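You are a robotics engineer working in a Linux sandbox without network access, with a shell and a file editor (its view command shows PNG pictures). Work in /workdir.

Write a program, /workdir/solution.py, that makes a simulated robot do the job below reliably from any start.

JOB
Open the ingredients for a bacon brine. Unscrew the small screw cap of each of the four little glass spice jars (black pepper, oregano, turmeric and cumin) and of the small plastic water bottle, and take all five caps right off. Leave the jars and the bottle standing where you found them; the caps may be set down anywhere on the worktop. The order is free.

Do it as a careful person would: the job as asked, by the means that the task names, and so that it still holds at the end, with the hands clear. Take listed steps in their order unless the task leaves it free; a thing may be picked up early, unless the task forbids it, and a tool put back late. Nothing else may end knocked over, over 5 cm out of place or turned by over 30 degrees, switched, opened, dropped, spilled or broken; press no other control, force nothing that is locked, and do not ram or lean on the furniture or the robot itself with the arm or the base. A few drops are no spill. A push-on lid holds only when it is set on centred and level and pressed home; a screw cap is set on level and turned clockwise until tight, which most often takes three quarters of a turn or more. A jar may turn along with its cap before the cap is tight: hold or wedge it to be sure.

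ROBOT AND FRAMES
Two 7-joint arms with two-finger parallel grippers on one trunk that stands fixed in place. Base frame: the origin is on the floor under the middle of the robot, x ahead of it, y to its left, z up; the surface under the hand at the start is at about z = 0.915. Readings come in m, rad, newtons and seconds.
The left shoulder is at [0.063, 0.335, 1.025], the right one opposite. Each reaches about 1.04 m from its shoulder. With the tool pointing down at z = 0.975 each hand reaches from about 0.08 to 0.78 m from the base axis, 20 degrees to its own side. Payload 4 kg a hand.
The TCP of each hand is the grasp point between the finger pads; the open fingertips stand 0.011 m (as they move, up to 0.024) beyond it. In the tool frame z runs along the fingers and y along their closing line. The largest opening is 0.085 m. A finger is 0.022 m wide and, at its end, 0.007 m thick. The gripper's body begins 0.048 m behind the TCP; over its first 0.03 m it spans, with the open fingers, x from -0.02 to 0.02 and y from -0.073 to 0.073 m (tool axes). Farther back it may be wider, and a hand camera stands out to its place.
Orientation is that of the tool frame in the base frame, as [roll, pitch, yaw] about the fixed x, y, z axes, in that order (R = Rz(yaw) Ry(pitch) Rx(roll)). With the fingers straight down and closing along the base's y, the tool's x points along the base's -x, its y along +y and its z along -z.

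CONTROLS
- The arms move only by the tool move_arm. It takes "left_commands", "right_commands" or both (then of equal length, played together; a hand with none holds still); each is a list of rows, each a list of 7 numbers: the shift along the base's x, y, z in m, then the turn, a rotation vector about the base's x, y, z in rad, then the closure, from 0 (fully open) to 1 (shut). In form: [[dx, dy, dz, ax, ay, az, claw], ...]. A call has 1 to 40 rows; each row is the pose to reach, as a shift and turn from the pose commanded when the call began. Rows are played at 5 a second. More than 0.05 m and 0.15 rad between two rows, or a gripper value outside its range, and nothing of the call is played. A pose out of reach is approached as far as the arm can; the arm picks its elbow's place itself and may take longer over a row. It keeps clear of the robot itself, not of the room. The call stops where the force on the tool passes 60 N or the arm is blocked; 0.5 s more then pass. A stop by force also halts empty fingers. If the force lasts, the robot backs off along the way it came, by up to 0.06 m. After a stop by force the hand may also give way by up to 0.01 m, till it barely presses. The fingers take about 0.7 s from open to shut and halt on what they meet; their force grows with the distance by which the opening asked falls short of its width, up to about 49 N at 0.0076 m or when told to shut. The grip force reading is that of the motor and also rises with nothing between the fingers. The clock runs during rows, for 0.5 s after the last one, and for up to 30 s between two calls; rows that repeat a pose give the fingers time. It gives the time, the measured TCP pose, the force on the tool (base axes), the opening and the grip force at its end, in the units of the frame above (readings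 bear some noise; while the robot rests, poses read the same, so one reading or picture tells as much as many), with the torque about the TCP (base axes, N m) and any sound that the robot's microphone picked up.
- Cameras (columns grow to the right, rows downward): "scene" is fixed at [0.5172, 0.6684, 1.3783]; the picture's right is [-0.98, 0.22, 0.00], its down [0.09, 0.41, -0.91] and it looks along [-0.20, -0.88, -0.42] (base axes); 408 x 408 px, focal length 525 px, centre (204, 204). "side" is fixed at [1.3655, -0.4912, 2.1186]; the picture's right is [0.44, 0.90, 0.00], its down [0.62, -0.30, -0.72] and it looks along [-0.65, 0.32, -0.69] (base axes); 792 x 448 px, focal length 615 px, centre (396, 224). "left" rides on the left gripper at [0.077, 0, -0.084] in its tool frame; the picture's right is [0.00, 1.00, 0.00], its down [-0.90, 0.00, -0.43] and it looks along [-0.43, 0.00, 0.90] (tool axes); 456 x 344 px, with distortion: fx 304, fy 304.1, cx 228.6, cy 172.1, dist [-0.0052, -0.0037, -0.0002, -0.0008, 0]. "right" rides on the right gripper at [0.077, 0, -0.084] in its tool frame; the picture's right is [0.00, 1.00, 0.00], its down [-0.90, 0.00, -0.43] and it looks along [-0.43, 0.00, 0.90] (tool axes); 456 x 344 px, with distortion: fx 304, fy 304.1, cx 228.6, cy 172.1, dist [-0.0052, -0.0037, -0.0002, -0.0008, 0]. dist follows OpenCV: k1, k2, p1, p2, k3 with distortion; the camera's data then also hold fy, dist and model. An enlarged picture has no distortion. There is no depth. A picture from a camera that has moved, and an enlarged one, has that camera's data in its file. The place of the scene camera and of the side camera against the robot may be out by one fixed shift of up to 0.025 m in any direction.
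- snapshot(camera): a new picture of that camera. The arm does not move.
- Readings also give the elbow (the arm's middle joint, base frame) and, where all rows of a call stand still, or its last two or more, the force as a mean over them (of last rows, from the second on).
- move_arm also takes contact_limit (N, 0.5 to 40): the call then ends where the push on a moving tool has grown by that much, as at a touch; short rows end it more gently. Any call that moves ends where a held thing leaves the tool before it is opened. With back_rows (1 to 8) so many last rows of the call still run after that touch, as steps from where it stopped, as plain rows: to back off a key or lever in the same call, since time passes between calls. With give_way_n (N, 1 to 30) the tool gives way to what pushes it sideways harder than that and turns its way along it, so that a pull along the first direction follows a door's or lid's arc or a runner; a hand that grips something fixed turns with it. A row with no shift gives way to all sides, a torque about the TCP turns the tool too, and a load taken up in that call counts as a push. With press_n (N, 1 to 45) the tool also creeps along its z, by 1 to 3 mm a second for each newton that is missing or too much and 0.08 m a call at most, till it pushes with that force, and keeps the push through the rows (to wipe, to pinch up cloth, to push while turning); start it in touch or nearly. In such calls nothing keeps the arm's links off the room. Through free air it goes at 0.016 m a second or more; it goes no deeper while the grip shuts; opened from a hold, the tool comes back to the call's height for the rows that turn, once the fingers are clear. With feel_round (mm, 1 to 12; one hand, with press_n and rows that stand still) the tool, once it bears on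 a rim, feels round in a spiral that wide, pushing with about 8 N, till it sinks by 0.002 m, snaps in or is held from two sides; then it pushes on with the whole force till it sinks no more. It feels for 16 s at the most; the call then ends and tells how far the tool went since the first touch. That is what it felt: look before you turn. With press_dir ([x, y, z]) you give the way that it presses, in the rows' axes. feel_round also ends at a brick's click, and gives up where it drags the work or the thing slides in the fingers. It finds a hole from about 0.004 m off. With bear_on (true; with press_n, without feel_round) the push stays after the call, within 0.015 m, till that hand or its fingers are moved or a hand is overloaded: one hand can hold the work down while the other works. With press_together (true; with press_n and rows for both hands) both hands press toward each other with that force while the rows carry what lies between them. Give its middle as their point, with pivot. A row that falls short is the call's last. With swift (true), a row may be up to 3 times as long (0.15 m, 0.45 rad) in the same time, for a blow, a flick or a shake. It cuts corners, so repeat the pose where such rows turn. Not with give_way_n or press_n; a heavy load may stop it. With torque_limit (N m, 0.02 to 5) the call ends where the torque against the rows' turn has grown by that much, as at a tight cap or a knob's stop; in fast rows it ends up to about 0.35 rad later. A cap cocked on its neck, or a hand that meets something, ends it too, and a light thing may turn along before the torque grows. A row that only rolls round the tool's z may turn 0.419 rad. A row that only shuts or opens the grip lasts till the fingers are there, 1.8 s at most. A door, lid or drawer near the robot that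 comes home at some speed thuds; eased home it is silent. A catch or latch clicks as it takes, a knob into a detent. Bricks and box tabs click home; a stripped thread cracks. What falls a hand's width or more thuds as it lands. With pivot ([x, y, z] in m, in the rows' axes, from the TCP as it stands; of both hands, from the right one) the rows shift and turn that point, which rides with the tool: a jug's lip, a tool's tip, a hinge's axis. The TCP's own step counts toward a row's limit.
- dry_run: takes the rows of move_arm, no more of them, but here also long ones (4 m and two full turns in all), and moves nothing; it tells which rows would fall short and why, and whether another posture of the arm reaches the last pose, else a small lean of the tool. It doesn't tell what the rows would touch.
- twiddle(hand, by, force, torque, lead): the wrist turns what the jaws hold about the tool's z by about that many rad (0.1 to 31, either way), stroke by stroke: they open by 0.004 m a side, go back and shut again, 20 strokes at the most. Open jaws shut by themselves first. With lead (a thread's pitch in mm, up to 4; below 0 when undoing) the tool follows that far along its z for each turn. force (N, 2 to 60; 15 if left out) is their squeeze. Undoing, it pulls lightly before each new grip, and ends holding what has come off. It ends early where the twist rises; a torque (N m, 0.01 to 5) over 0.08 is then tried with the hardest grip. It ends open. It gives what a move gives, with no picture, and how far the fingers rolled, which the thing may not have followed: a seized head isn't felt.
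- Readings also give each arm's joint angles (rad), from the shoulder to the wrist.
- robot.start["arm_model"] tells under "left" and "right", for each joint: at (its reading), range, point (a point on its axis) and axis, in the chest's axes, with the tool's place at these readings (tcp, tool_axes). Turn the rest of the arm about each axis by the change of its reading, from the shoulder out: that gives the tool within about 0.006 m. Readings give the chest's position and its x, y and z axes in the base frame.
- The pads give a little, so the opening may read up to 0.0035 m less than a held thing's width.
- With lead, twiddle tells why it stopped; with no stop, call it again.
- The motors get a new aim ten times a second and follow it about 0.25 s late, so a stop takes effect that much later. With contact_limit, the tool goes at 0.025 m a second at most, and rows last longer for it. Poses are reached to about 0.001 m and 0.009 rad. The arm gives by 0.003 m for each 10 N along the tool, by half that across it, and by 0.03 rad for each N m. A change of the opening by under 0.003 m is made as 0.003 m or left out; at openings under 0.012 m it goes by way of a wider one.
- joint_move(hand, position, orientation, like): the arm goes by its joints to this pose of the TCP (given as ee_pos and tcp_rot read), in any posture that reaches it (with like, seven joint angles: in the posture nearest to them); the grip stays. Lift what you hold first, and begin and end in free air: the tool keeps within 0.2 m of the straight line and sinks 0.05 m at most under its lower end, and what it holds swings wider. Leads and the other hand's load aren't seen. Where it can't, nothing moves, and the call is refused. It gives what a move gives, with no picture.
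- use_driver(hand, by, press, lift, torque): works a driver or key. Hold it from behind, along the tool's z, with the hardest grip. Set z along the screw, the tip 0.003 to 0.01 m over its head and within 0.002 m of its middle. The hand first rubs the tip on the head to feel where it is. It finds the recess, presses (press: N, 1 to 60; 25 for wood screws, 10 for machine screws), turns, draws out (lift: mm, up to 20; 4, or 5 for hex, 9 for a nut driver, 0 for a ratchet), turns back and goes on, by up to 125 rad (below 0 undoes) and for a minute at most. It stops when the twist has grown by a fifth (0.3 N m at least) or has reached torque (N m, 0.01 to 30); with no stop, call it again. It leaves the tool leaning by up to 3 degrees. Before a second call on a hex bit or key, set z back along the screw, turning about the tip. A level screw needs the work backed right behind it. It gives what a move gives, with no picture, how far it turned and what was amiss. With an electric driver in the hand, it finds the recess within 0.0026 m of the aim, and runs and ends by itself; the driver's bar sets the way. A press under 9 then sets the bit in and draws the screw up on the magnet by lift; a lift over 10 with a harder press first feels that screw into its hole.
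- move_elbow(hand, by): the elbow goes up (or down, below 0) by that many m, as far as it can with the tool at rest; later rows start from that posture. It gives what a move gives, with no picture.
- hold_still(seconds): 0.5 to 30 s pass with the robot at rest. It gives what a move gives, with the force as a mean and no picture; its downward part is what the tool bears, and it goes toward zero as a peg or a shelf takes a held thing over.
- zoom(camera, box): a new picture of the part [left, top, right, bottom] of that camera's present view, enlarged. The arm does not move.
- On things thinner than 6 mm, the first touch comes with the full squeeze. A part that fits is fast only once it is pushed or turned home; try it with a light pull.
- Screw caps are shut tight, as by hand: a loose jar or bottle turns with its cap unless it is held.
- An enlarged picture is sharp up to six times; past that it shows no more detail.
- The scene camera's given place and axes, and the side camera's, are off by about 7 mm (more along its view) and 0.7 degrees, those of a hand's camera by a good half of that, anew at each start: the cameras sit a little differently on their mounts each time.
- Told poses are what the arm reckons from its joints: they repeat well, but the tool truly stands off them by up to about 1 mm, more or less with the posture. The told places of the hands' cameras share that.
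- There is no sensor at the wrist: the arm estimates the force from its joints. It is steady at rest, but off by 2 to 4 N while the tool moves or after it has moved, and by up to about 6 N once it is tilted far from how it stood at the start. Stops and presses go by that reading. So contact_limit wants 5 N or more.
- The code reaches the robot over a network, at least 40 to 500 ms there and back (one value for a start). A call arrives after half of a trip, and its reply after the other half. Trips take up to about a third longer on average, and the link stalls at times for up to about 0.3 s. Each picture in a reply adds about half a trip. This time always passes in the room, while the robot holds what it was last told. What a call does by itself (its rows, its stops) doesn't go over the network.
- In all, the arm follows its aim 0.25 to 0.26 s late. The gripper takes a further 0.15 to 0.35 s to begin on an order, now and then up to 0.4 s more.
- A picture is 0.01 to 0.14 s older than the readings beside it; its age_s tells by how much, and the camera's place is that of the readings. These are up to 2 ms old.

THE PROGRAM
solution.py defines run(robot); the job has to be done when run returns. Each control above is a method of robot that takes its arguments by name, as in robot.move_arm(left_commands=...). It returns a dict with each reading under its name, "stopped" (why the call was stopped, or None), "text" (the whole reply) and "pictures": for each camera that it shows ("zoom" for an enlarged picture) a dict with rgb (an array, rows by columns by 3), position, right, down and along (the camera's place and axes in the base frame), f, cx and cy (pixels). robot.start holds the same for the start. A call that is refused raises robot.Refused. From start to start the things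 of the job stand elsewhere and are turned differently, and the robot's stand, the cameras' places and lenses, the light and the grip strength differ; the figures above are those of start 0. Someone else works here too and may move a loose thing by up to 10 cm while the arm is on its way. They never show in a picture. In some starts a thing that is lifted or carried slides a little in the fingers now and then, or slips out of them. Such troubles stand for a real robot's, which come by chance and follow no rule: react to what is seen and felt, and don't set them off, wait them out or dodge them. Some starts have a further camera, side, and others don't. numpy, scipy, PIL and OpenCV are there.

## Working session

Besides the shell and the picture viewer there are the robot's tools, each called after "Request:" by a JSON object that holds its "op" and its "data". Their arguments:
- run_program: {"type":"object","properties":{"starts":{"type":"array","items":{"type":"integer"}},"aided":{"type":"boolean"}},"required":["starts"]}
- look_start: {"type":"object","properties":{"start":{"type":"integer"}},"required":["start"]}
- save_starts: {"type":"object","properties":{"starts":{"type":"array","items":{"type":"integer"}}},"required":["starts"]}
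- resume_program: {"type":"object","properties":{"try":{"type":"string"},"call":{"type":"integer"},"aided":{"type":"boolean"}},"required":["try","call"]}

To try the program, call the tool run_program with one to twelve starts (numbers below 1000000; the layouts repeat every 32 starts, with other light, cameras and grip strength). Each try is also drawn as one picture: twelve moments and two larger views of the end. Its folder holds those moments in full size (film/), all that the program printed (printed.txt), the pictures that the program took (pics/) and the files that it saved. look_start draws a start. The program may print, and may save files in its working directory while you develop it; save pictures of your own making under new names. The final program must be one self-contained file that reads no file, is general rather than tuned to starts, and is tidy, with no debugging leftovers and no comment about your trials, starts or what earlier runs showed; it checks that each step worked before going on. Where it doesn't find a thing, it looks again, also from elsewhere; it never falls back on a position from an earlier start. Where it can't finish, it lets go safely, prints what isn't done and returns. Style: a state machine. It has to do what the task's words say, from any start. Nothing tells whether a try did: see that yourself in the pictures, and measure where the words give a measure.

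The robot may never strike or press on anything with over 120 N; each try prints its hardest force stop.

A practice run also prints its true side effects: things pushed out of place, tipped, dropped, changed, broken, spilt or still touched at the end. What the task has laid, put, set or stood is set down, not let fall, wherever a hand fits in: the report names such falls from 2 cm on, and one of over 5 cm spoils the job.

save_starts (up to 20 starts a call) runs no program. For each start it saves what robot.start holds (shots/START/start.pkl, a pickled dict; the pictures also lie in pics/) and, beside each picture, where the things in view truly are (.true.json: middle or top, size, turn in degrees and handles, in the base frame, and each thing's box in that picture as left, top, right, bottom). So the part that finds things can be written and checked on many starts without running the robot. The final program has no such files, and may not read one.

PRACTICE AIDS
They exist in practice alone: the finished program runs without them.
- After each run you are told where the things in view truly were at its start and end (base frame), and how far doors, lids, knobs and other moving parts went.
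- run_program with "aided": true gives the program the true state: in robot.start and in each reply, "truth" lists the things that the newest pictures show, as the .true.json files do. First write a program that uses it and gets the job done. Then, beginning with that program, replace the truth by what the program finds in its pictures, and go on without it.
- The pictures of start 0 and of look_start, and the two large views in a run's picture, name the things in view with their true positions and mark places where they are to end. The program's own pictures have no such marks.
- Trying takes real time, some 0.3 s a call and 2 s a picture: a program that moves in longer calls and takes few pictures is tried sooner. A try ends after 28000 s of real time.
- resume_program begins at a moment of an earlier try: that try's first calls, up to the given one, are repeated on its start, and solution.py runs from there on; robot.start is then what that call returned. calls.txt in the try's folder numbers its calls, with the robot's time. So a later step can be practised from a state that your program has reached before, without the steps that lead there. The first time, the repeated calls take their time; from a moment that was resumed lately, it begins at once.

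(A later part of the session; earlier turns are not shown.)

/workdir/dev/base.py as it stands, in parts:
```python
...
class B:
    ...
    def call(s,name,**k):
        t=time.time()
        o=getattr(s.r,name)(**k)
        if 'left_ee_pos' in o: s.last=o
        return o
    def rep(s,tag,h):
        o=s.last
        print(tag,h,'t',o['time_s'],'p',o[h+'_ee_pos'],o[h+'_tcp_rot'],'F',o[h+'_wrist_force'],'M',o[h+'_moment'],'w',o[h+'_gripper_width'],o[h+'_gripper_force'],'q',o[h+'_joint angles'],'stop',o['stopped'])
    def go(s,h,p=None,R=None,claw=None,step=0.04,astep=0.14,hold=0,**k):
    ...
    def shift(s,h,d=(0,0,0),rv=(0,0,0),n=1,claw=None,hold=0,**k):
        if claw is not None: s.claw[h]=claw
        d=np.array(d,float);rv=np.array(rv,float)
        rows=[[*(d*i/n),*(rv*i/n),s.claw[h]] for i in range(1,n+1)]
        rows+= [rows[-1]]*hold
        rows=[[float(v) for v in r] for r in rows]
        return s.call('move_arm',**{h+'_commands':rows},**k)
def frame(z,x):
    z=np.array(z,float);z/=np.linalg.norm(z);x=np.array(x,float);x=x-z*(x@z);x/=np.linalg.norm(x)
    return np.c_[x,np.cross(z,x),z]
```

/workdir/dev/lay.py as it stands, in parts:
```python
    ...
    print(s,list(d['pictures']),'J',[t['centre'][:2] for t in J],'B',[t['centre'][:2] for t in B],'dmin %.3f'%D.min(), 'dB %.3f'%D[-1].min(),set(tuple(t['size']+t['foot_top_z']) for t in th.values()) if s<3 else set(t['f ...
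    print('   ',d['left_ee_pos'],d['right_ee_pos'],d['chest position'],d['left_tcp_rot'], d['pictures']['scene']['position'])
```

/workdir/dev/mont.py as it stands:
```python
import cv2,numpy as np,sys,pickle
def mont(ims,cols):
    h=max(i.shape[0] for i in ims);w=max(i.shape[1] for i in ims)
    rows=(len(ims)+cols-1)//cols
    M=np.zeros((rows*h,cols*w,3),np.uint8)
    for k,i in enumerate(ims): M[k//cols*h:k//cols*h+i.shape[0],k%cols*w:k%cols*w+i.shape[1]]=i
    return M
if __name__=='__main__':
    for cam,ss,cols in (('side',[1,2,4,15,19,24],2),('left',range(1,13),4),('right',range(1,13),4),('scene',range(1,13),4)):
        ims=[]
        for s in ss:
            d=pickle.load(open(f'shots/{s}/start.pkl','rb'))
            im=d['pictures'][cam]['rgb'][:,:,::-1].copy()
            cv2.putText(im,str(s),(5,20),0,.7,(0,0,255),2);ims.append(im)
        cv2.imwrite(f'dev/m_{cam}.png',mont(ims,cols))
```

View /workdir/dev/g1.png

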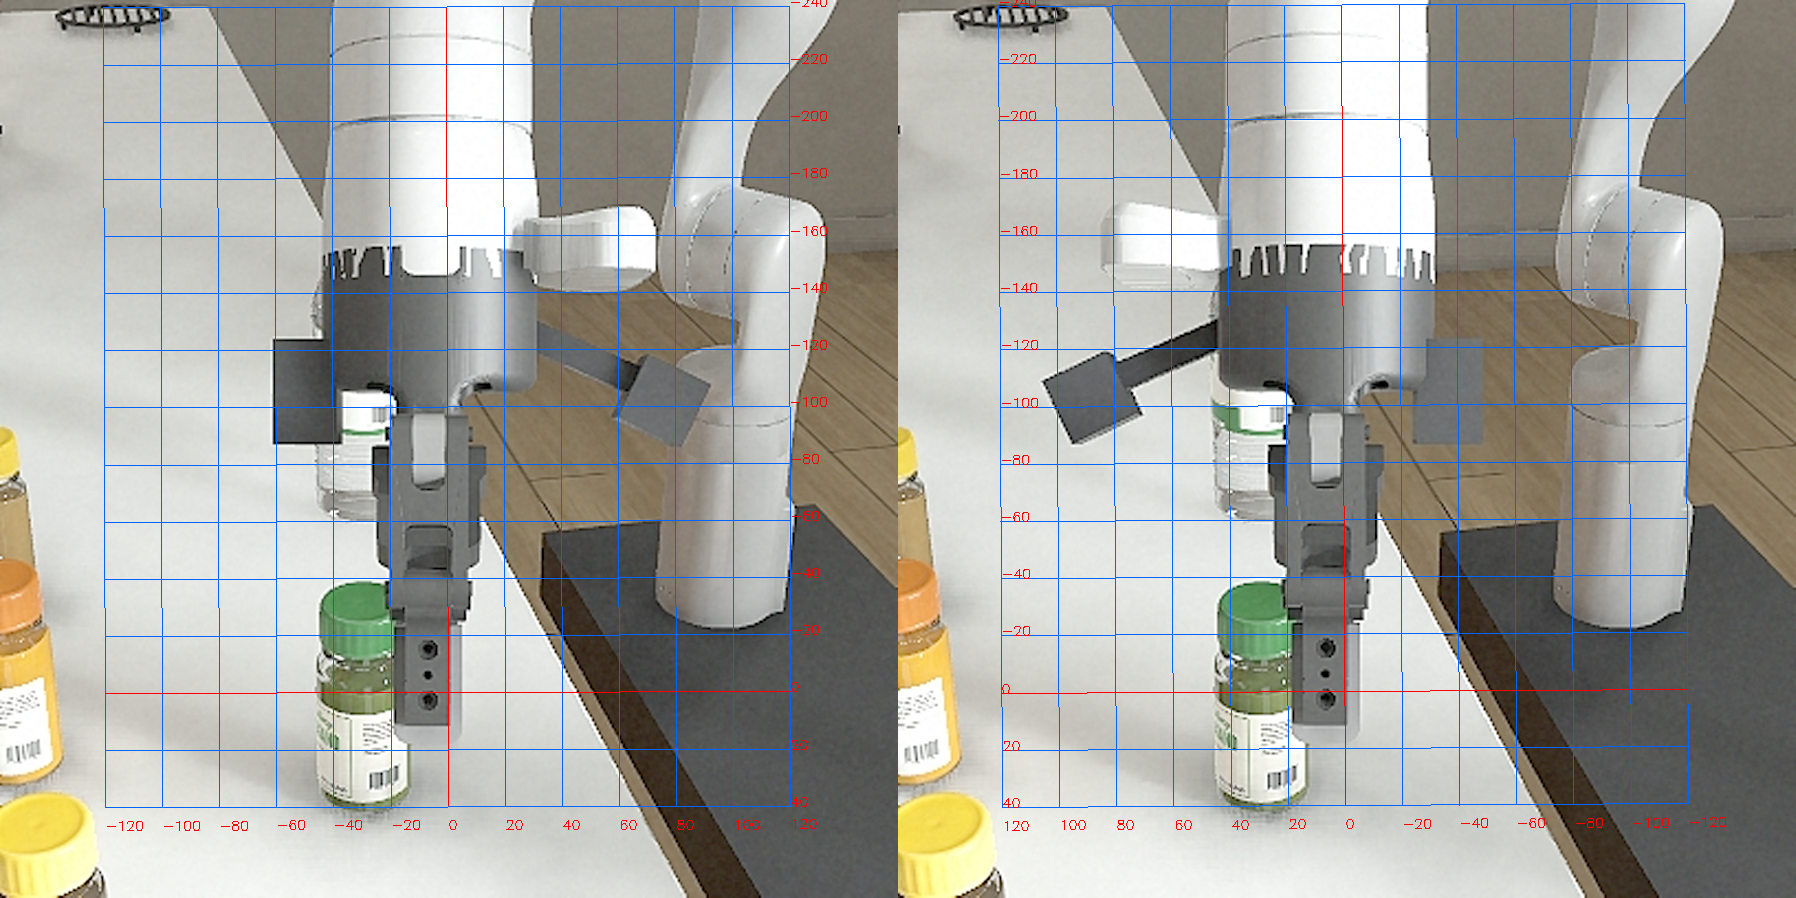

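View /workdir/dev/g2.png

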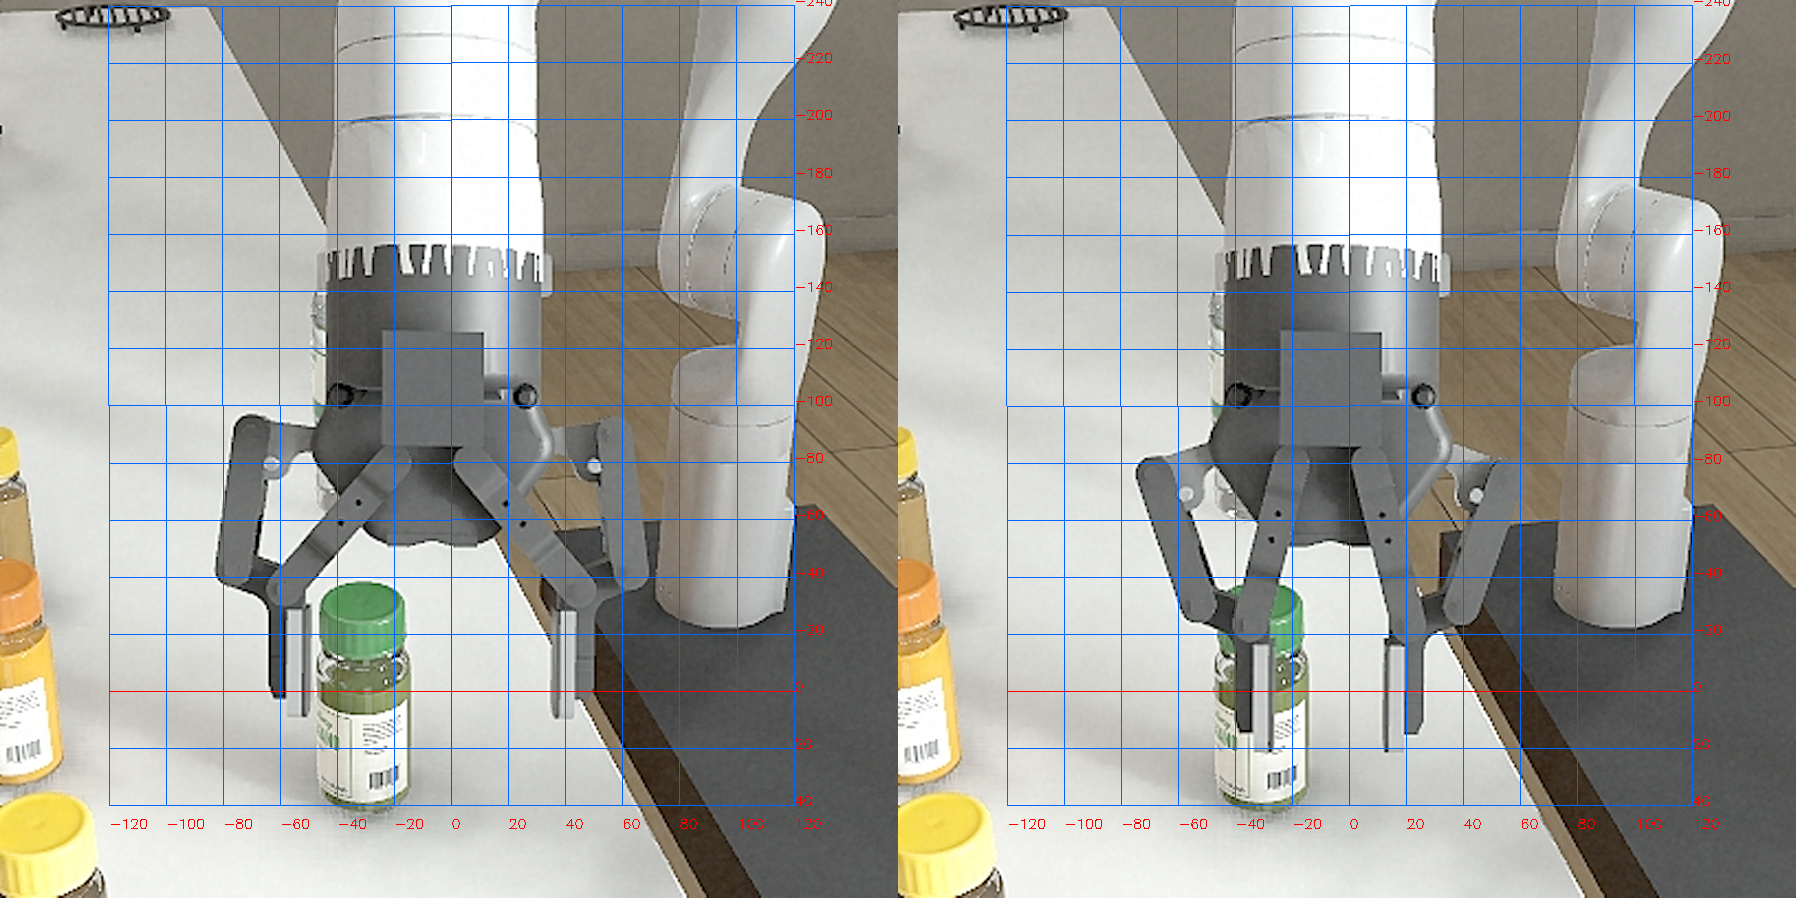

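```bash
cd /workdir; cat > dev/kin.py <<'E'
def rodr(a,t):
    K=np.array([[0,-a[2],a[1]],[a[2],0,-a[0]],[-a[1],a[0],0]])
    return np.eye(3)+np.sin(t)[:,None,None]*K+(1-np.cos(t))[:,None,None]*(K@K)
class Kin:
    def __init__(s,start,h):
        m=start['arm_model'][h]; c=np.array(start['chest position'])
        s.q0=np.array(m['at']);s.lo,s.hi=np.array(m['range']).T
        s.P=np.array(m['point'])+c;s.A=np.array(m['axis']);s.A/=np.linalg.norm(s.A,axis=1)[:,None]
        s.tcp=np.array(m['tcp'])+c;s.R=np.array(m['tool_axes']).T
    def fk(s,q):
        q=np.atleast_2d(q);n=len(q);R=np.tile(np.eye(3),(n,1,1));t=np.zeros((n,3));P=[];A=[]
        for i in range(7):
            P.append(R@s.P[i]+t);A.append(R@s.A[i])
            R=R@rodr(s.A[i],q[:,i]-s.q0[i]);t=P[-1]-R@s.P[i]
        return R@s.tcp+t,R@s.R,np.stack(P,1),np.stack(A,1)
    def ik(s,p,R,q,it=80):
        q=np.atleast_2d(q).astype(float).copy()
        for k in range(it):
            pp,RR,P,A=s.fk(q)
            e=np.c_[p-pp,0.3*Rot.from_matrix(R@RR.transpose(0,2,1)).as_rotvec()]
            J=np.concatenate([np.cross(A,pp[:,None]-P),0.3*A],2).transpose(0,2,1)
            Ji=J.transpose(0,2,1)@np.linalg.inv(J@J.transpose(0,2,1)+1e-3*np.eye(6))
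            g=np.zeros_like(q)
            if k<it-15: g[:,2]=-0.3*q[:,2]
            dq=(Ji@(e-(J@g[...,None])[...,0])[...,None])[...,0]+g
            dq/=np.maximum(1,np.abs(dq).max(1)/0.3)[:,None]
            q+=dq
        q=(q+np.pi)%(2*np.pi)-np.pi
        return q,np.linalg.norm(e,axis=1)
def holdR(az,tilt,camdown):
    az,tilt=np.radians([az,tilt])
    z=[np.cos(az)*np.cos(tilt),np.sin(az)*np.cos(tilt),-np.sin(tilt)]
    return frame(z,[0,0,-1 if camdown else 1])
def topR(camaz):
    a=np.radians(camaz);return frame([0,0,-1],[np.cos(a),np.sin(a),0])
E
cat > dev/t1.py <<'E'
exec(open('dev/base.py').read());exec(open('dev/kin.py').read())
d=pickle.load(open('shots/0/start.pkl','rb'))
K=Kin(d,'left')
print(K.fk([0.845, 0.248, 0.281, 1.592, 0.337, 1.475, -0.408])[0])
for az in (-120,-90,-60,-30,0):
  for cd in (1,0):
    for z in (0.965,1.2):
      q,e=K.ik(np.array([[0.413,0.073,z]]),holdR(az,30,cd)[None],K.q0);print(az,cd,z,q[0],e)
K=Kin(d,'right')
for a in range(0,360,45):
    q,e=K.ik(np.array([[0.413,0.073,1.022]]),topR(a)[None],K.q0);print(a,q[0],e)
E
python3 dev/t1.py
```

```text
[[0.4157 0.2168 1.07  ]]
-120 1 0.965 [ 0.0486  0.6981 -0.      1.6823 -0.884   1.4819 -0.6636] [0.]
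-120 1 1.2 [ 0.0487  0.4353  0.      1.3013 -0.9435  1.884  -1.1733] [0.]
-120 0 0.965 [ 0.0488  0.6979  0.      1.6822 -0.8841  1.482   2.4777] [0.]
-120 0 1.2 [ 0.0489  0.4352  0.      1.301  -0.9436  1.884   1.968 ] [0.]
-90 1 0.965 [-0.0343  0.4969  0.      2.1397 -1.2708  1.1338 -0.563 ] [0.]
-90 1 1.2 [-0.0345  0.1219  0.      1.7327 -1.0572  1.4593 -1.3072] [0.]
-90 0 0.965 [-0.0341  0.4967  0.      2.1395 -1.2707  1.1339  2.5782] [0.]
-90 0 1.2 [-0.0343  0.1218  0.      1.7323 -1.0572  1.4593  1.834 ] [0.]
-60 1 0.965 [-3.0296 -1.9969  0.0081  2.5433 -1.3133 -2.3338 -0.6217] [0.]
-60 1 1.2 [ 0.1095 -0.1988  0.0012  2.0362 -1.1092  0.8953 -1.6436] [0.]
-60 0 0.965 [ 0.1098  0.3303  0.      2.5427 -2.0489  0.9045  2.8661] [0.]
-60 0 1.2 [ 0.1082 -0.1987  0.      2.0358 -1.1093  0.8957  1.4978] [0.]
-30 1 0.965 [ 0.7875  0.2801 -0.0001  2.6825 -0.2986 -0.8751 -3.0813] [0.]
-30 1 1.2 [ 0.7506 -0.3245 -0.0241  2.1148  0.6002  0.3812  2.4418] [0.]
-30 0 0.965 [ 0.7917  0.2802 -0.      2.682   2.8378  0.8751 -3.0799] [0.]
-30 0 1.2 [ 0.4318 -0.3323 -0.2253  2.1092  0.2146  0.3254 -0.328 ] [0.]
0 1 0.965 [ 1.2492  0.3901 -0.      2.3904  1.667   0.9711  0.4182] [0.]
0 1 1.2 [ 1.2483 -0.0726 -0.0001  1.9316  1.1161  1.1536  1.4675] [0.]
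0 0 0.965 [ 1.249   0.3898 -0.      2.3903  1.6669  0.971  -2.7229] [0.]
0 0 1.2 [ 1.248  -0.0726 -0.0001  1.9314  1.116   1.1536 -1.6736] [0.]
0 [ 0.8492  0.5644  0.      1.1618  0.      1.4153 -0.8492] [0.]
45 [ 0.8492  0.5643  0.      1.162   0.      1.4152 -0.0638] [0.]
90 [0.8492 0.5641 0.     1.1622 0.     1.4151 0.7216] [0.]
135 [ 0.8491  0.5641 -0.      1.1623  0.      1.415   1.5071] [0.]
180 [ 0.849   0.5641 -0.      1.1622  0.      1.4151  2.2926] [0.]
225 [ 0.849   0.5642 -0.      1.162   0.      1.4152  3.078 ] [0.]
270 [ 0.849   0.5644 -0.      1.1618  0.      1.4153 -2.4198] [0.]
315 [ 0.8491  0.5644 -0.      1.1617  0.      1.4153 -1.6345] [0.]
```

```bash
cd /workdir; cat > dev/e2.py <<'E'
def tr(o,xy):
    return [(t['name'],t['centre'],t['yaw'],t['tilt']) for t in o['truth'] if np.hypot(t['centre'][0]-xy[0],t['centre'][1]-xy[1])<0.05]
def jm(b,h,K,p,R,seed=None):
    q,e=K.ik(np.array([p]),R[None],b.last[h+'_joint angles'] if seed is None else seed)
    o=b.call('joint_move',hand=h,position=[float(v) for v in p],orientation=[float(v) for v in Rot.from_matrix(R).as_euler('xyz')],like=[float(v) for v in q[0]])
    print('want',q[0]);b.rep('jm',h)
def run(robot):
    b=B(robot);KL=Kin(robot.start,'left');KR=Kin(robot.start,'right')
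    print(type(robot.start['truth']),str(robot.start['truth'])[:300])
    xy=[0.413,0.073]
    R=holdR(-90,30,1)
    jm(b,'left',KL,[0.413,0.10,1.2],R)
    b.go('left',[0.413,0.10,0.965],R,claw=0.2);b.rep('down','left')
    robot.snapshot(camera='left')
    b.go('left',[0.413,0.073,0.965],R,step=0.01);b.rep('in','left')
    o=b.shift('left',claw=1);b.rep('grip','left');print(o['text'])
    robot.snapshot(camera='left')
    jm(b,'right',KR,[0.413,0.0,1.2],topR(270-40))
    b.go('right',[0.413,0.073,1.1],claw=0.35);b.rep('hover','right')
    robot.snapshot(camera='right')
    o=b.go('right',[0.413,0.073,1.023],step=0.02);b.rep('down','right');print(o['text'])
    robot.snapshot(camera='right');robot.snapshot(camera='left');robot.snapshot(camera='side')
    for k in range(8):
        b.shift('right',claw=1);b.rep('grip','right')
        for j in range(4 if k==0 else 1):
            o=b.shift('right',rv=[0,0,0.35 if k==0 else 1.4],n=3 if k==0 else 10);b.rep('turn','right');b.rep('   ','left');print([l for l in o['text'].split('\n') if 'sound' in l or 'hear' in l or 'row' in l])
        o=robot.snapshot(camera='left');print(tr(o,xy))
        b.shift('right',claw=0.42);b.rep('open','right')
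        b.shift('right',rv=[0,0,-1.4],n=4);b.rep('back','right')
    robot.snapshot(camera='right')
E
cat dev/base.py dev/kin.py dev/e2.py > solution.py
```

```text
(no output)
```

Request:
{"op": "run_program", "data": {"starts": [0], "aided": true}}

```text
start 0: the program ran to its end; ended at 100 s after 57 calls; force stops 0; side effects: spice is still touched; picture: runs/004_start0/film.png
truly, at the start (base frame, m): spice jar middle [0.572, 0.018, 0.965], turned 99.0 degrees; spice jar middle [0.553, 0.199, 0.965], turned 115.0 degrees; spice jar middle [0.413, 0.073, 0.965], turned 102.0 degrees; spice jar middle [0.584, -0.138, 0.965], turned 63.0 degrees; water bottle middle [0.359, -0.216, 1.021], turned 74.0 degrees; lid middle [0.359, -0.216, 1.125], turned 74.0 degrees; lid middle [0.413, 0.073, 1.009], turned 102.0 degrees; lid middle [0.553, 0.199, 1.009], turned 115.0 degrees; lid middle [0.584, -0.138, 1.009], turned 63.0 degrees; lid middle [0.572, 0.018, 1.009], turned 99.0 degrees
truly, at the end (base frame, m): spice jar middle [0.572, 0.018, 0.965], turned 99.0 degrees; spice jar middle [0.553, 0.199, 0.965], turned 115.0 degrees; spice jar middle [0.413, 0.073, 0.965], turned 103.0 degrees; spice jar middle [0.584, -0.138, 0.965], turned 63.0 degrees; water bottle middle [0.359, -0.216, 1.021], turned 74.0 degrees; lid middle [0.413, 0.073, 1.012], turned 27.0 degrees; lid middle [0.572, 0.018, 1.009], turned 99.0 degrees; lid middle [0.553, 0.199, 1.009], turned 115.0 degrees; lid middle [0.584, -0.138, 1.009], turned 63.0 degrees; lid middle [0.359, -0.216, 1.125], turned 74.0 degrees; sealed bacon pack middle [0.847, 0.142, 0.981]
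[0.413, 0.073, 0.965], 103.0, 0), ('lid', [0.414, 0.073, 1.013], -134.0, 0)]
open right t 82.6 p [0.4138, 0.0728, 1.0229] [3.14, 0.0, -0.866] F [-0.5, -0.4, 0.6] M [-0.09, -0.23, 0.08] w 0.0496 0.0 q [1.401, 0.775, 1.225, 1.185, -0.721, 1.621, -1.208] stop None
back right t 84.5 p [0.4131, 0.0731, 1.0233] [-3.138, 0.002, -2.271] F [-2.2, -0.3, -0.2] M [0.09, -0.46, 0.1] w 0.0496 0.2 q [1.454, 0.92, 1.536, 1.19, -0.944, 1.77, -2.482] stop None
grip right t 86.4 p [0.4134, 0.073, 1.0231] [-3.14, 0.0, -2.269] F [-1.3, -0.6, 0.1] M [0.11, -0.32, 0.08] w 0.0389 48.1 q [1.454, 0.918, 1.534, 1.189, -0.944, 1.77, -2.48] stop None
turn right t 89.0 p [0.4134, 0.0726, 1.0231] [3.14, -0.002, -0.864] F [-0.1, -0.9, -0.3] M [0.21, -0.15, 0.08] w 0.0389 48.0 q [1.41, 0.787, 1.255, 1.187, -0.738, 1.632, -1.194] stop None
    left t 89.0 p [0.4131, 0.0727, 0.9651] [-3.136, 1.049, 1.58] F [0.8, 1.1, -4.0] M [-0.66, -0.21, -0.23] w 0.0415 47.6 q [-0.073, 0.499, -0.051, 2.138, -1.262, 1.11, -0.574] stop None
[]
[('spice jar', [0.413, 0.073, 0.965], 103.0, 0), ('lid', [0.413, 0.073, 1.013], -53.0, 0)]
open right t 90.3 p [0.4136, 0.0736, 1.023] [3.14, -0.002, -0.867] F [-0.3, -0.8, -0.5] M [0.13, -0.19, 0.13] w 0.0493 0.0 q [1.41, 0.789, 1.253, 1.183, -0.74, 1.634, -1.197] stop None
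back right t 92.2 p [0.4131, 0.0729, 1.0226] [-3.138, 0.0, -2.271] F [-1.0, -1.5, -0.3] M [0.25, -0.34, -0.03] w 0.0493 0.0 q [1.456, 0.934, 1.564, 1.19, -0.965, 1.785, -2.47] stop None
grip right t 94.1 p [0.4132, 0.0726, 1.0226] [-3.14, 0.0, -2.271] F [-0.6, -1.0, -0.7] M [0.2, -0.26, -0.05] w 0.0383 48.5 q [1.454, 0.934, 1.562, 1.19, -0.965, 1.785, -2.468] stop None
turn right t 96.7 p [0.4131, 0.0725, 1.0227] [-3.141, 0.004, -0.871] F [0.0, -1.1, -0.7] M [0.23, -0.08, 0.06] w 0.0383 48.9 q [1.417, 0.798, 1.285, 1.19, -0.763, 1.642, -1.185] stop None
    left t 96.7 p [0.413, 0.0728, 0.9651] [-3.136, 1.049, 1.58] F [0.3, 0.9, -3.8] M [-0.49, -0.26, -0.19] w 0.0415 48.1 q [-0.073, 0.499, -0.051, 2.138, -1.264, 1.112, -0.574] stop None
[]
[('spice jar', [0.413, 0.073, 0.965], 103.0, 0), ('lid', [0.413, 0.073, 1.013], 27.0, 0)]
open right t 98.2 p [0.4131, 0.0726, 1.0231] [-3.141, 0.002, -0.869] F [-1.3, -1.6, -1.1] M [0.29, -0.24, 0.09] w 0.0493 0.0 q [1.417, 0.798, 1.285, 1.189, -0.761, 1.644, -1.185] stop None
back right t 100.2 p [0.413, 0.0727, 1.0228] [-3.138, 0.002, -2.272] F [-0.8, -2.1, 0.3] M [0.32, -0.28, 0.05] w 0.0493 0.1 q [1.457, 0.949, 1.593, 1.19, -0.988, 1.803, -2.461] stop None
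```

```bash
cd /workdir; grep -v '^\[\]' runs/004_start0/printed.txt | grep -E '^(want|jm|down|in|grip|turn|hover|\[|<|    left|.*sound)' | cut -c1-215 | head -70; ls runs/004_start0/pics | grep png
```

```text
<class 'list'> [{'name': 'spice jar', 'centre': [0.572, 0.018, 0.965], 'size': [0.043, 0.043, 0.1], 'yaw': 99.0, 'tilt': 0, 'foot_top_z': [0.915, 1.015]}, {'name': 'spice jar', 'centre': [0.553, 0.199, 0.965], 'size
want [-0.1106  0.1262  0.      1.7276 -1.0388  1.523  -1.2713]
jm left t 11.7 p [0.4126, 0.1001, 1.1995] [3.13, 1.045, 1.559] F [0.6, 1.2, -4.9] M [-0.9, -0.36, -0.1] w 0.0853 0.1 q [-0.061, 0.122, 0.058, 1.731, -1.042, 1.527, -1.262] stop None
down left t 13.5 p [0.4128, 0.1001, 0.9654] [-3.138, 1.052, 1.576] F [0.3, 2.0, -3.1] M [-0.59, -0.28, -0.04] w 0.0684 0.0 q [-0.131, 0.503, -0.024, 2.135, -1.206, 1.164, -0.555] stop None
in left t 14.8 p [0.4131, 0.0728, 0.965] [-3.137, 1.049, 1.578] F [0.4, 0.6, -4.5] M [-0.78, -0.21, -0.04] w 0.0684 0.0 q [-0.072, 0.501, -0.051, 2.138, -1.264, 1.112, -0.572] stop None
grip left t 16.7 p [0.4131, 0.073, 0.9652] [-3.137, 1.049, 1.578] F [0.6, 0.7, -5.1] M [-0.85, -0.19, -0.07] w 0.0415 47.9 q [-0.073, 0.499, -0.051, 2.138, -1.264, 1.112, -0.572] stop None
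want [ 0.749   0.4631 -0.      0.7556  0.      1.9227 -3.0179]
jm right t 33.7 p [0.4128, 0.0003, 1.2002] [-3.138, -0.002, -2.272] F [-0.2, -1.3, -0.2] M [0.32, -0.19, 0.09] w 0.0853 0.0 q [0.771, 0.464, 0.045, 0.752, -0.019, 1.927, -3.009] stop None
hover right t 35.1 p [0.413, 0.0727, 1.1] [-3.138, -0.003, -2.272] F [-0.8, -1.3, 1.8] M [0.25, -0.18, 0.15] w 0.0551 0.0 q [0.93, 0.559, 0.169, 0.927, -0.086, 1.665, -3.067] stop None
down right t 36.6 p [0.4129, 0.0726, 1.022] [-3.14, -0.003, -2.271] F [-0.2, -1.4, -1.0] M [0.33, -0.12, 0.23] w 0.0551 0.0 q [0.941, 0.565, 0.169, 1.162, -0.089, 1.424, -3.056] stop None
grip right t 38.4 p [0.4134, 0.0725, 1.0228] [-3.138, -0.001, -2.271] F [-0.1, -0.6, -0.3] M [0.16, -0.14, 0.18] w 0.0389 48.5 q [0.941, 0.564, 0.169, 1.162, -0.087, 1.424, -3.056] stop None
turn right t 39.6 p [0.4133, 0.0727, 1.0231] [-3.138, -0.002, -1.925] F [-1.4, -0.5, 0.6] M [0.16, -0.27, -0.09] w 0.0389 48.7 q [0.902, 0.564, 0.096, 1.161, -0.047, 1.421, -2.738] stop None
    left t 39.6 p [0.413, 0.0732, 0.9652] [-3.136, 1.049, 1.583] F [-0.4, 1.8, -5.1] M [-0.79, -0.33, 0.03] w 0.0415 47.9 q [-0.073, 0.497, -0.051, 2.143, -1.269, 1.108, -0.571] stop None
turn right t 40.8 p [0.4134, 0.0727, 1.0233] [-3.138, -0.003, -1.569] F [-0.1, -2.0, 2.6] M [0.16, -0.16, 0.1] w 0.0389 48.4 q [0.862, 0.564, 0.021, 1.157, -0.005, 1.421, -2.412] stop None
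    left t 40.8 p [0.413, 0.0732, 0.9652] [-3.136, 1.049, 1.579] F [-0.3, 1.1, -4.3] M [-0.63, -0.27, -0.13] w 0.0415 48.1 q [-0.073, 0.499, -0.051, 2.14, -1.264, 1.112, -0.572] stop None
turn right t 42.0 p [0.4134, 0.0727, 1.0235] [-3.14, -0.002, -1.22] F [1.2, -2.2, 2.6] M [0.31, -0.07, 0.21] w 0.0389 49.6 q [0.82, 0.565, -0.054, 1.157, 0.033, 1.419, -2.091] stop None
    left t 42.0 p [0.413, 0.0732, 0.9652] [-3.136, 1.049, 1.579] F [-1.6, 3.0, -4.3] M [-0.77, -0.44, 0.1] w 0.0415 48.4 q [-0.073, 0.499, -0.051, 2.14, -1.264, 1.11, -0.572] stop None
turn right t 43.2 p [0.4136, 0.0727, 1.0237] [-3.14, -0.003, -0.869] F [-0.8, -1.0, 2.4] M [0.21, -0.24, 0.11] w 0.0389 48.8 q [0.78, 0.569, -0.129, 1.155, 0.073, 1.421, -1.768] stop None
    left t 43.2 p [0.413, 0.0732, 0.9652] [-3.136, 1.049, 1.579] F [-1.7, 2.9, -4.2] M [-0.75, -0.41, 0.16] w 0.0415 47.6 q [-0.073, 0.499, -0.051, 2.14, -1.264, 1.11, -0.572] stop None
[('spice jar', [0.413, 0.073, 0.965], 103.0, 0), ('lid', [0.413, 0.073, 1.01], -177.0, 0)]
grip right t 47.9 p [0.4136, 0.0729, 1.0231] [-3.138, 0.002, -2.273] F [0.2, -1.5, -0.4] M [0.18, -0.09, 0.12] w 0.0389 47.8 q [1.323, 0.681, 0.96, 1.183, -0.539, 1.529, -2.733] stop None
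turn right t 50.5 p [0.4134, 0.073, 1.0237] [-3.14, 0.0, -0.866] F [-0.5, -0.5, 2.5] M [0.05, -0.19, 0.0] w 0.0389 47.3 q [1.18, 0.606, 0.634, 1.175, -0.346, 1.463, -1.464] stop None
    left t 50.5 p [0.4132, 0.0731, 0.9652] [-3.134, 1.049, 1.581] F [0.1, 0.3, -4.2] M [-0.67, -0.27, 0.11] w 0.0415 48.2 q [-0.073, 0.499, -0.051, 2.138, -1.264, 1.11, -0.574] stop None
[('spice jar', [0.413, 0.073, 0.965], 103.0, 0), ('lid', [0.413, 0.073, 1.011], -97.0, 0)]
grip right t 55.4 p [0.4136, 0.0729, 1.0231] [-3.141, 0.002, -2.272] F [-0.7, 1.2, 0.9] M [-0.12, -0.41, 0.07] w 0.0389 48.6 q [1.44, 0.855, 1.412, 1.19, -0.853, 1.702, -2.532] stop None
turn right t 58.0 p [0.413, 0.0729, 1.0239] [-3.14, 0.004, -0.864] F [-0.2, 0.0, 3.6] M [0.05, -0.12, 0.06] w 0.0389 48.2 q [1.375, 0.731, 1.122, 1.187, -0.651, 1.58, -1.251] stop None
    left t 58.0 p [0.413, 0.0731, 0.9652] [-3.134, 1.049, 1.579] F [-0.5, 1.8, -4.1] M [-0.7, -0.34, 0.13] w 0.0415 47.8 q [-0.073, 0.499, -0.051, 2.14, -1.264, 1.11, -0.574] stop None
[('spice jar', [0.413, 0.073, 0.965], 103.0, 0), ('lid', [0.413, 0.073, 1.012], -16.0, 0)]
grip right t 63.1 p [0.4133, 0.0729, 1.023] [-3.138, 0.002, -2.271] F [0.6, -1.9, 0.3] M [0.1, 0.12, 0.2] w 0.0389 47.9 q [1.447, 0.873, 1.445, 1.192, -0.874, 1.717, -2.517] stop None
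turn right t 65.7 p [0.4134, 0.073, 1.0233] [3.138, 0.002, -0.866] F [0.9, -2.0, 0.8] M [0.31, -0.11, 0.0] w 0.0389 47.0 q [1.381, 0.745, 1.147, 1.182, -0.667, 1.595, -1.243] stop None
    left t 65.7 p [0.413, 0.0728, 0.9651] [-3.138, 1.049, 1.576] F [0.7, 1.7, -4.4] M [-0.71, -0.2, -0.25] w 0.0415 48.1 q [-0.073, 0.499, -0.051, 2.138, -1.264, 1.112, -0.571] stop None
[('spice jar', [0.413, 0.073, 0.965], 103.0, 0), ('lid', [0.413, 0.073, 1.013], 64.0, 0)]
grip right t 71.0 p [0.4131, 0.0729, 1.0231] [-3.14, 0.001, -2.269] F [-0.7, 0.5, -0.2] M [-0.03, -0.31, 0.16] w 0.0389 48.0 q [1.45, 0.883, 1.466, 1.192, -0.892, 1.728, -2.506] stop None
turn right t 73.6 p [0.4131, 0.073, 1.0231] [3.142, 0.001, -0.873] F [-0.5, -1.6, -1.1] M [0.39, -0.29, 0.12] w 0.0389 47.8 q [1.391, 0.754, 1.176, 1.187, -0.686, 1.599, -1.236] stop None
    left t 73.6 p [0.4131, 0.0727, 0.9651] [-3.136, 1.049, 1.578] F [0.9, 1.5, -3.9] M [-0.65, -0.19, -0.26] w 0.0415 47.7 q [-0.073, 0.499, -0.051, 2.138, -1.264, 1.112, -0.572] stop None
[('spice jar', [0.413, 0.073, 0.965], 103.0, 0), ('lid', [0.413, 0.073, 1.013], 145.0, 1)]
grip right t 78.7 p [0.4133, 0.0731, 1.023] [3.14, 0.0, -2.271] F [-0.2, -0.2, -0.6] M [0.16, -0.14, 0.21] w 0.0389 47.8 q [1.447, 0.895, 1.489, 1.189, -0.913, 1.745, -2.498] stop None
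turn right t 81.3 p [0.4136, 0.0727, 1.0229] [3.14, 0.0, -0.866] F [-0.8, -0.4, 0.6] M [-0.09, -0.27, 0.08] w 0.0389 48.2 q [1.403, 0.775, 1.225, 1.185, -0.721, 1.621, -1.206] stop None
    left t 81.3 p [0.4131, 0.0727, 0.9651] [-3.136, 1.049, 1.578] F [0.8, 1.2, -3.9] M [-0.64, -0.23, -0.2] w 0.0415 47.9 q [-0.073, 0.499, -0.051, 2.138, -1.264, 1.11, -0.574] stop None
[('spice jar', [0.413, 0.073, 0.965], 103.0, 0), ('lid', [0.414, 0.073, 1.013], -134.0, 0)]
grip right t 86.4 p [0.4134, 0.073, 1.0231] [-3.14, 0.0, -2.269] F [-1.3, -0.6, 0.1] M [0.11, -0.32, 0.08] w 0.0389 48.1 q [1.454, 0.918, 1.534, 1.189, -0.944, 1.77, -2.48] stop None
turn right t 89.0 p [0.4134, 0.0726, 1.0231] [3.14, -0.002, -0.864] F [-0.1, -0.9, -0.3] M [0.21, -0.15, 0.08] w 0.0389 48.0 q [1.41, 0.787, 1.255, 1.187, -0.738, 1.632, -1.194] stop None
    left t 89.0 p [0.4131, 0.0727, 0.9651] [-3.136, 1.049, 1.58] F [0.8, 1.1, -4.0] M [-0.66, -0.21, -0.23] w 0.0415 47.6 q [-0.073, 0.499, -0.051, 2.138, -1.262, 1.11, -0.574] stop None
[('spice jar', [0.413, 0.073, 0.965], 103.0, 0), ('lid', [0.413, 0.073, 1.013], -53.0, 0)]
grip right t 94.1 p [0.4132, 0.0726, 1.0226] [-3.14, 0.0, -2.271] F [-0.6, -1.0, -0.7] M [0.2, -0.26, -0.05] w 0.0383 48.5 q [1.454, 0.934, 1.562, 1.19, -0.965, 1.785, -2.468] stop None
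turn right t 96.7 p [0.4131, 0.0725, 1.0227] [-3.141, 0.004, -0.871] F [0.0, -1.1, -0.7] M [0.23, -0.08, 0.06] w 0.0383 48.9 q [1.417, 0.798, 1.285, 1.19, -0.763, 1.642, -1.185] stop None
    left t 96.7 p [0.413, 0.0728, 0.9651] [-3.136, 1.049, 1.58] F [0.3, 0.9, -3.8] M [-0.49, -0.26, -0.19] w 0.0415 48.1 q [-0.073, 0.499, -0.051, 2.138, -1.264, 1.112, -0.574] stop None
[('spice jar', [0.413, 0.073, 0.965], 103.0, 0), ('lid', [0.413, 0.073, 1.013], 27.0, 0)]
000_left.png
000_right.png
000_scene.png
000_side.png
004_left.png
007_left.png
012_right.png
014_right.png
015_left.png
016_side.png
023_left.png
029_left.png
036_left.png
042_left.png
048_left.png
055_left.png
061_left.png
067_left.png
071_right.png
```

View /workdir/runs/004_start0/film.png

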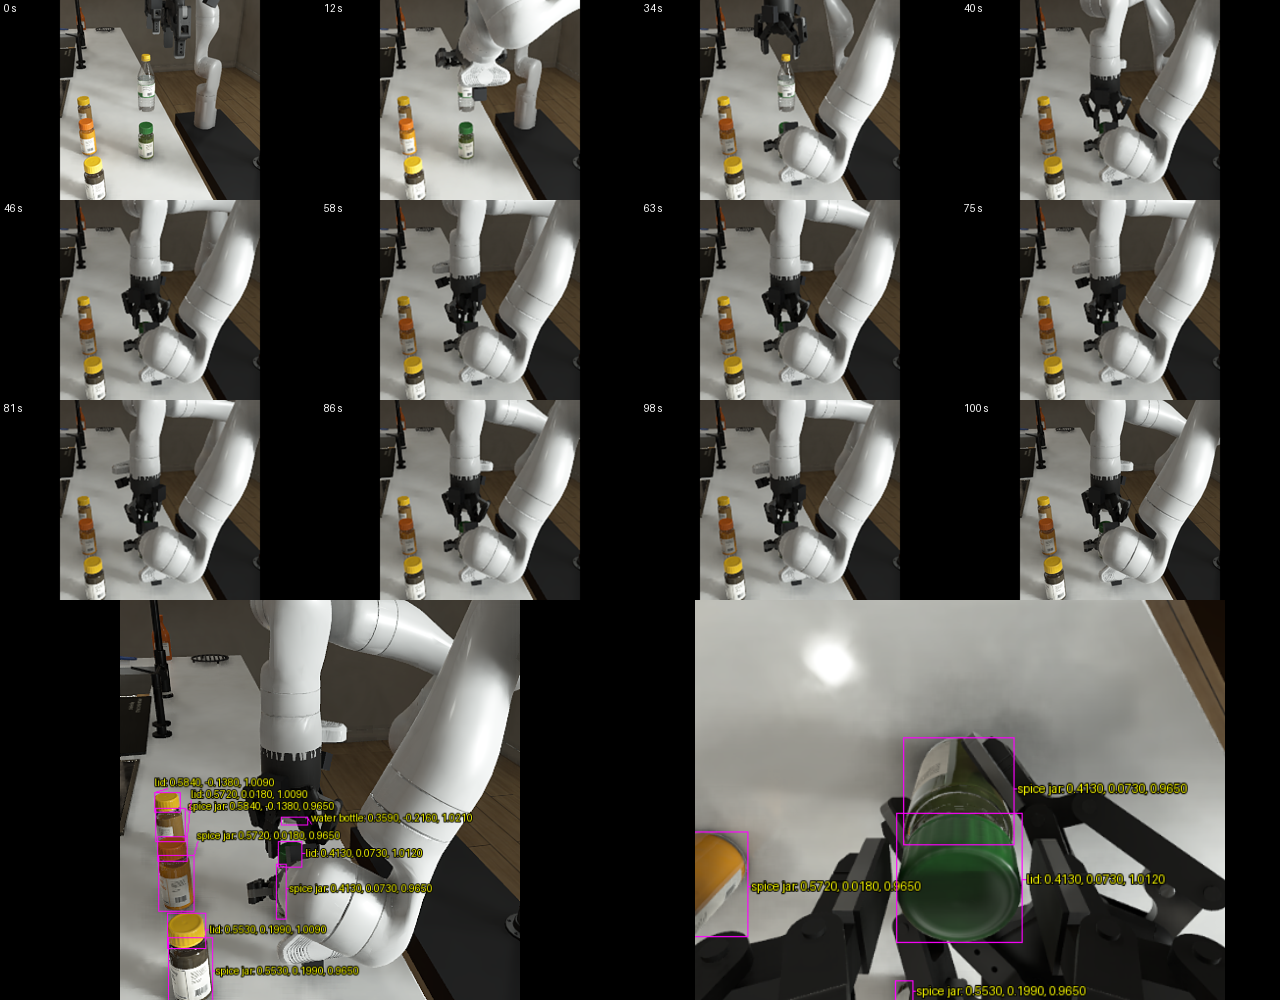

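```bash
cd /workdir; cat > dev/mp.py <<'E'
import sys,cv2,glob,os
sys.path.insert(0,'/workdir/dev')
from mont import mont
cols=int(sys.argv[1]);ims=[]
for f in sys.argv[2:]:
    im=cv2.imread(f)
    if im.shape[1]>500: im=cv2.resize(im,(456,int(im.shape[0]*456/im.shape[1])),interpolation=cv2.INTER_AREA)
    cv2.putText(im,os.path.basename(f)[:-4],(5,18),0,.55,(0,0,255),2);ims.append(im)
cv2.imwrite('/workdir/dev/m.png',mont(ims,cols))
E
cd runs/004_start0/pics; python3 /workdir/dev/mp.py 3 004_left.png 007_left.png 012_right.png 014_right.png 015_left.png 067_left.png
```

```text
(no output)
```

View /workdir/dev/m.png

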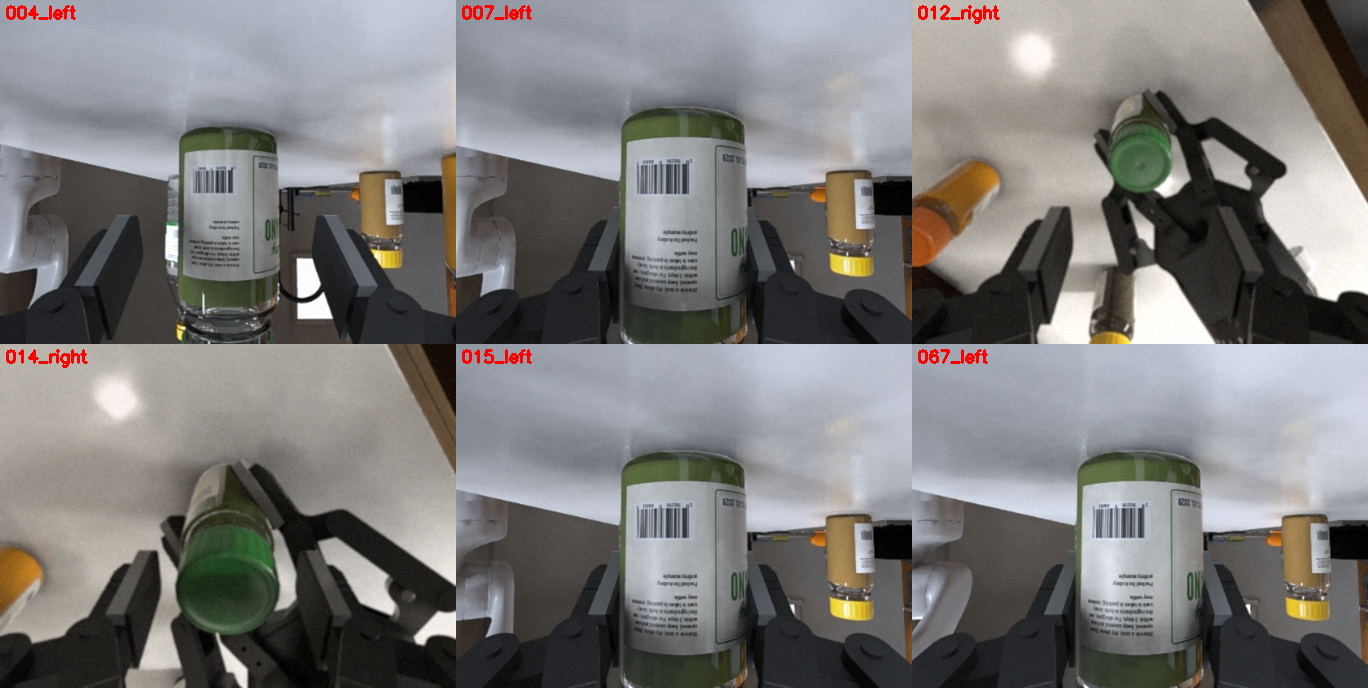

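```bash
cd /workdir; cat > dev/e3.py <<'E'
def tr(o,xy):
    return [(t['name'],t['centre'],t['yaw'],t['tilt']) for t in o['truth'] if np.hypot(t['centre'][0]-xy[0],t['centre'][1]-xy[1])<0.05]
def jm(b,h,K,p,R,seed=None):
    q,e=K.ik(np.array([p]),R[None],b.last[h+'_joint angles'] if seed is None else seed)
    o=b.call('joint_move',hand=h,position=[float(v) for v in p],orientation=[float(v) for v in Rot.from_matrix(R).as_euler('xyz')],like=[float(v) for v in q[0]])
    print('want',q[0]);b.rep('jm',h)
STD=('time_s','left_','right_','chest')
def extra(o): print('   EXTRA',[l for l in o['text'].split('\n') if not l.startswith(STD)])
def run(robot):
    b=B(robot);KL=Kin(robot.start,'left');KR=Kin(robot.start,'right')
    xy=[0.413,0.073]
    R=holdR(-90,30,1)
    jm(b,'left',KL,[0.413,0.10,1.2],R)
    b.go('left',[0.413,0.10,0.965],R,claw=0.2)
    b.go('left',[0.413,0.073,0.965],R,step=0.01)
    o=b.shift('left',claw=1);b.rep('grip','left')
    jm(b,'right',KR,[0.413,0.0,1.24],topR(90-20))
    b.go('right',[0.413,0.073,1.1],claw=0.35)
    o=b.go('right',[0.413,0.073,1.023],step=0.02)
    for k in range(10):
        b.shift('right',claw=1)
        if k==0:
            for j in range(7):
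                o=b.shift('right',rv=[0,0,0.02]);b.rep('small','right');extra(o)
            o=b.shift('right',rv=[0,0,0.56],n=5)
        else: o=b.shift('right',rv=[0,0,0.7],n=5)
        b.rep('turn','right');extra(o)
        z0=b.last['right_ee_pos'][2];f0=b.last['right_wrist_force'][2]
        o=b.shift('right',d=[0,0,0.005],n=2,hold=2);b.rep('pull','right');b.rep('    ','left');extra(o)
        print('RISE',b.last['right_ee_pos'][2]-z0,b.last['right_wrist_force'][2]-f0)
        o=robot.snapshot(camera='right');print(tr(o,xy))
        if b.last['right_ee_pos'][2]-z0>0.0042: break
        b.shift('right',d=[0,0,-0.0046],n=2)
        b.shift('right',claw=0.42)
        b.shift('right',rv=[0,0,-0.7],n=2)
    b.shift('right',d=[0,0,0.04],n=4);b.rep('up','right');robot.snapshot(camera='right')
    b.shift('right',d=[0,-0.1,0],n=4);robot.snapshot(camera='right')
    o=b.go('right',[0.413,-0.027,0.95]);b.rep('low','right')
    o=b.shift('right',d=[0,0,-0.03],n=10,contact_limit=6);b.rep('touch','right');extra(o)
    b.shift('right',claw=0.35)
    b.go('right',[0.413,-0.027,1.1]);robot.snapshot(camera='right')
    b.go('right',[0.413,-0.15,1.25]);robot.snapshot(camera='right')
    b.go('right',[0.5,-0.35,1.25])
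    b.shift('left',claw=0.0)
    b.go('left',[0.413,0.10,0.965]);b.go('left',[0.413,0.10,1.2])
    xy=[0.359,-0.216]
    b.go('left',[0.359,-0.14,1.15]);b.go('left',[0.359,-0.14,1.0]);b.go('left',[0.359,-0.211,1.0],step=0.02);robot.snapshot(camera='left')
    for c in (0.24,0.28,0.32,0.36,1):
        b.shift('left',claw=c);b.rep('grip','left')
    robot.snapshot(camera='left')
    b.go('right',[0.359,-0.216,1.2],claw=0.4);b.rep('hover','right');robot.snapshot(camera='right')
    b.go('right',[0.359,-0.216,1.141]);robot.snapshot(camera='right')
    for k in range(8):
        o=b.call('twiddle',hand='right',by=-1.5,force=50,torque=1.5,lead=-3);b.rep('tw','right');extra(o)
        o2=robot.snapshot(camera='right');print(tr(o2,xy))
        if b.last['right_gripper_force']>5:break
    robot.snapshot(camera='side')
E
cat dev/base.py dev/kin.py dev/e3.py > solution.py
```

```text
(no output)
```

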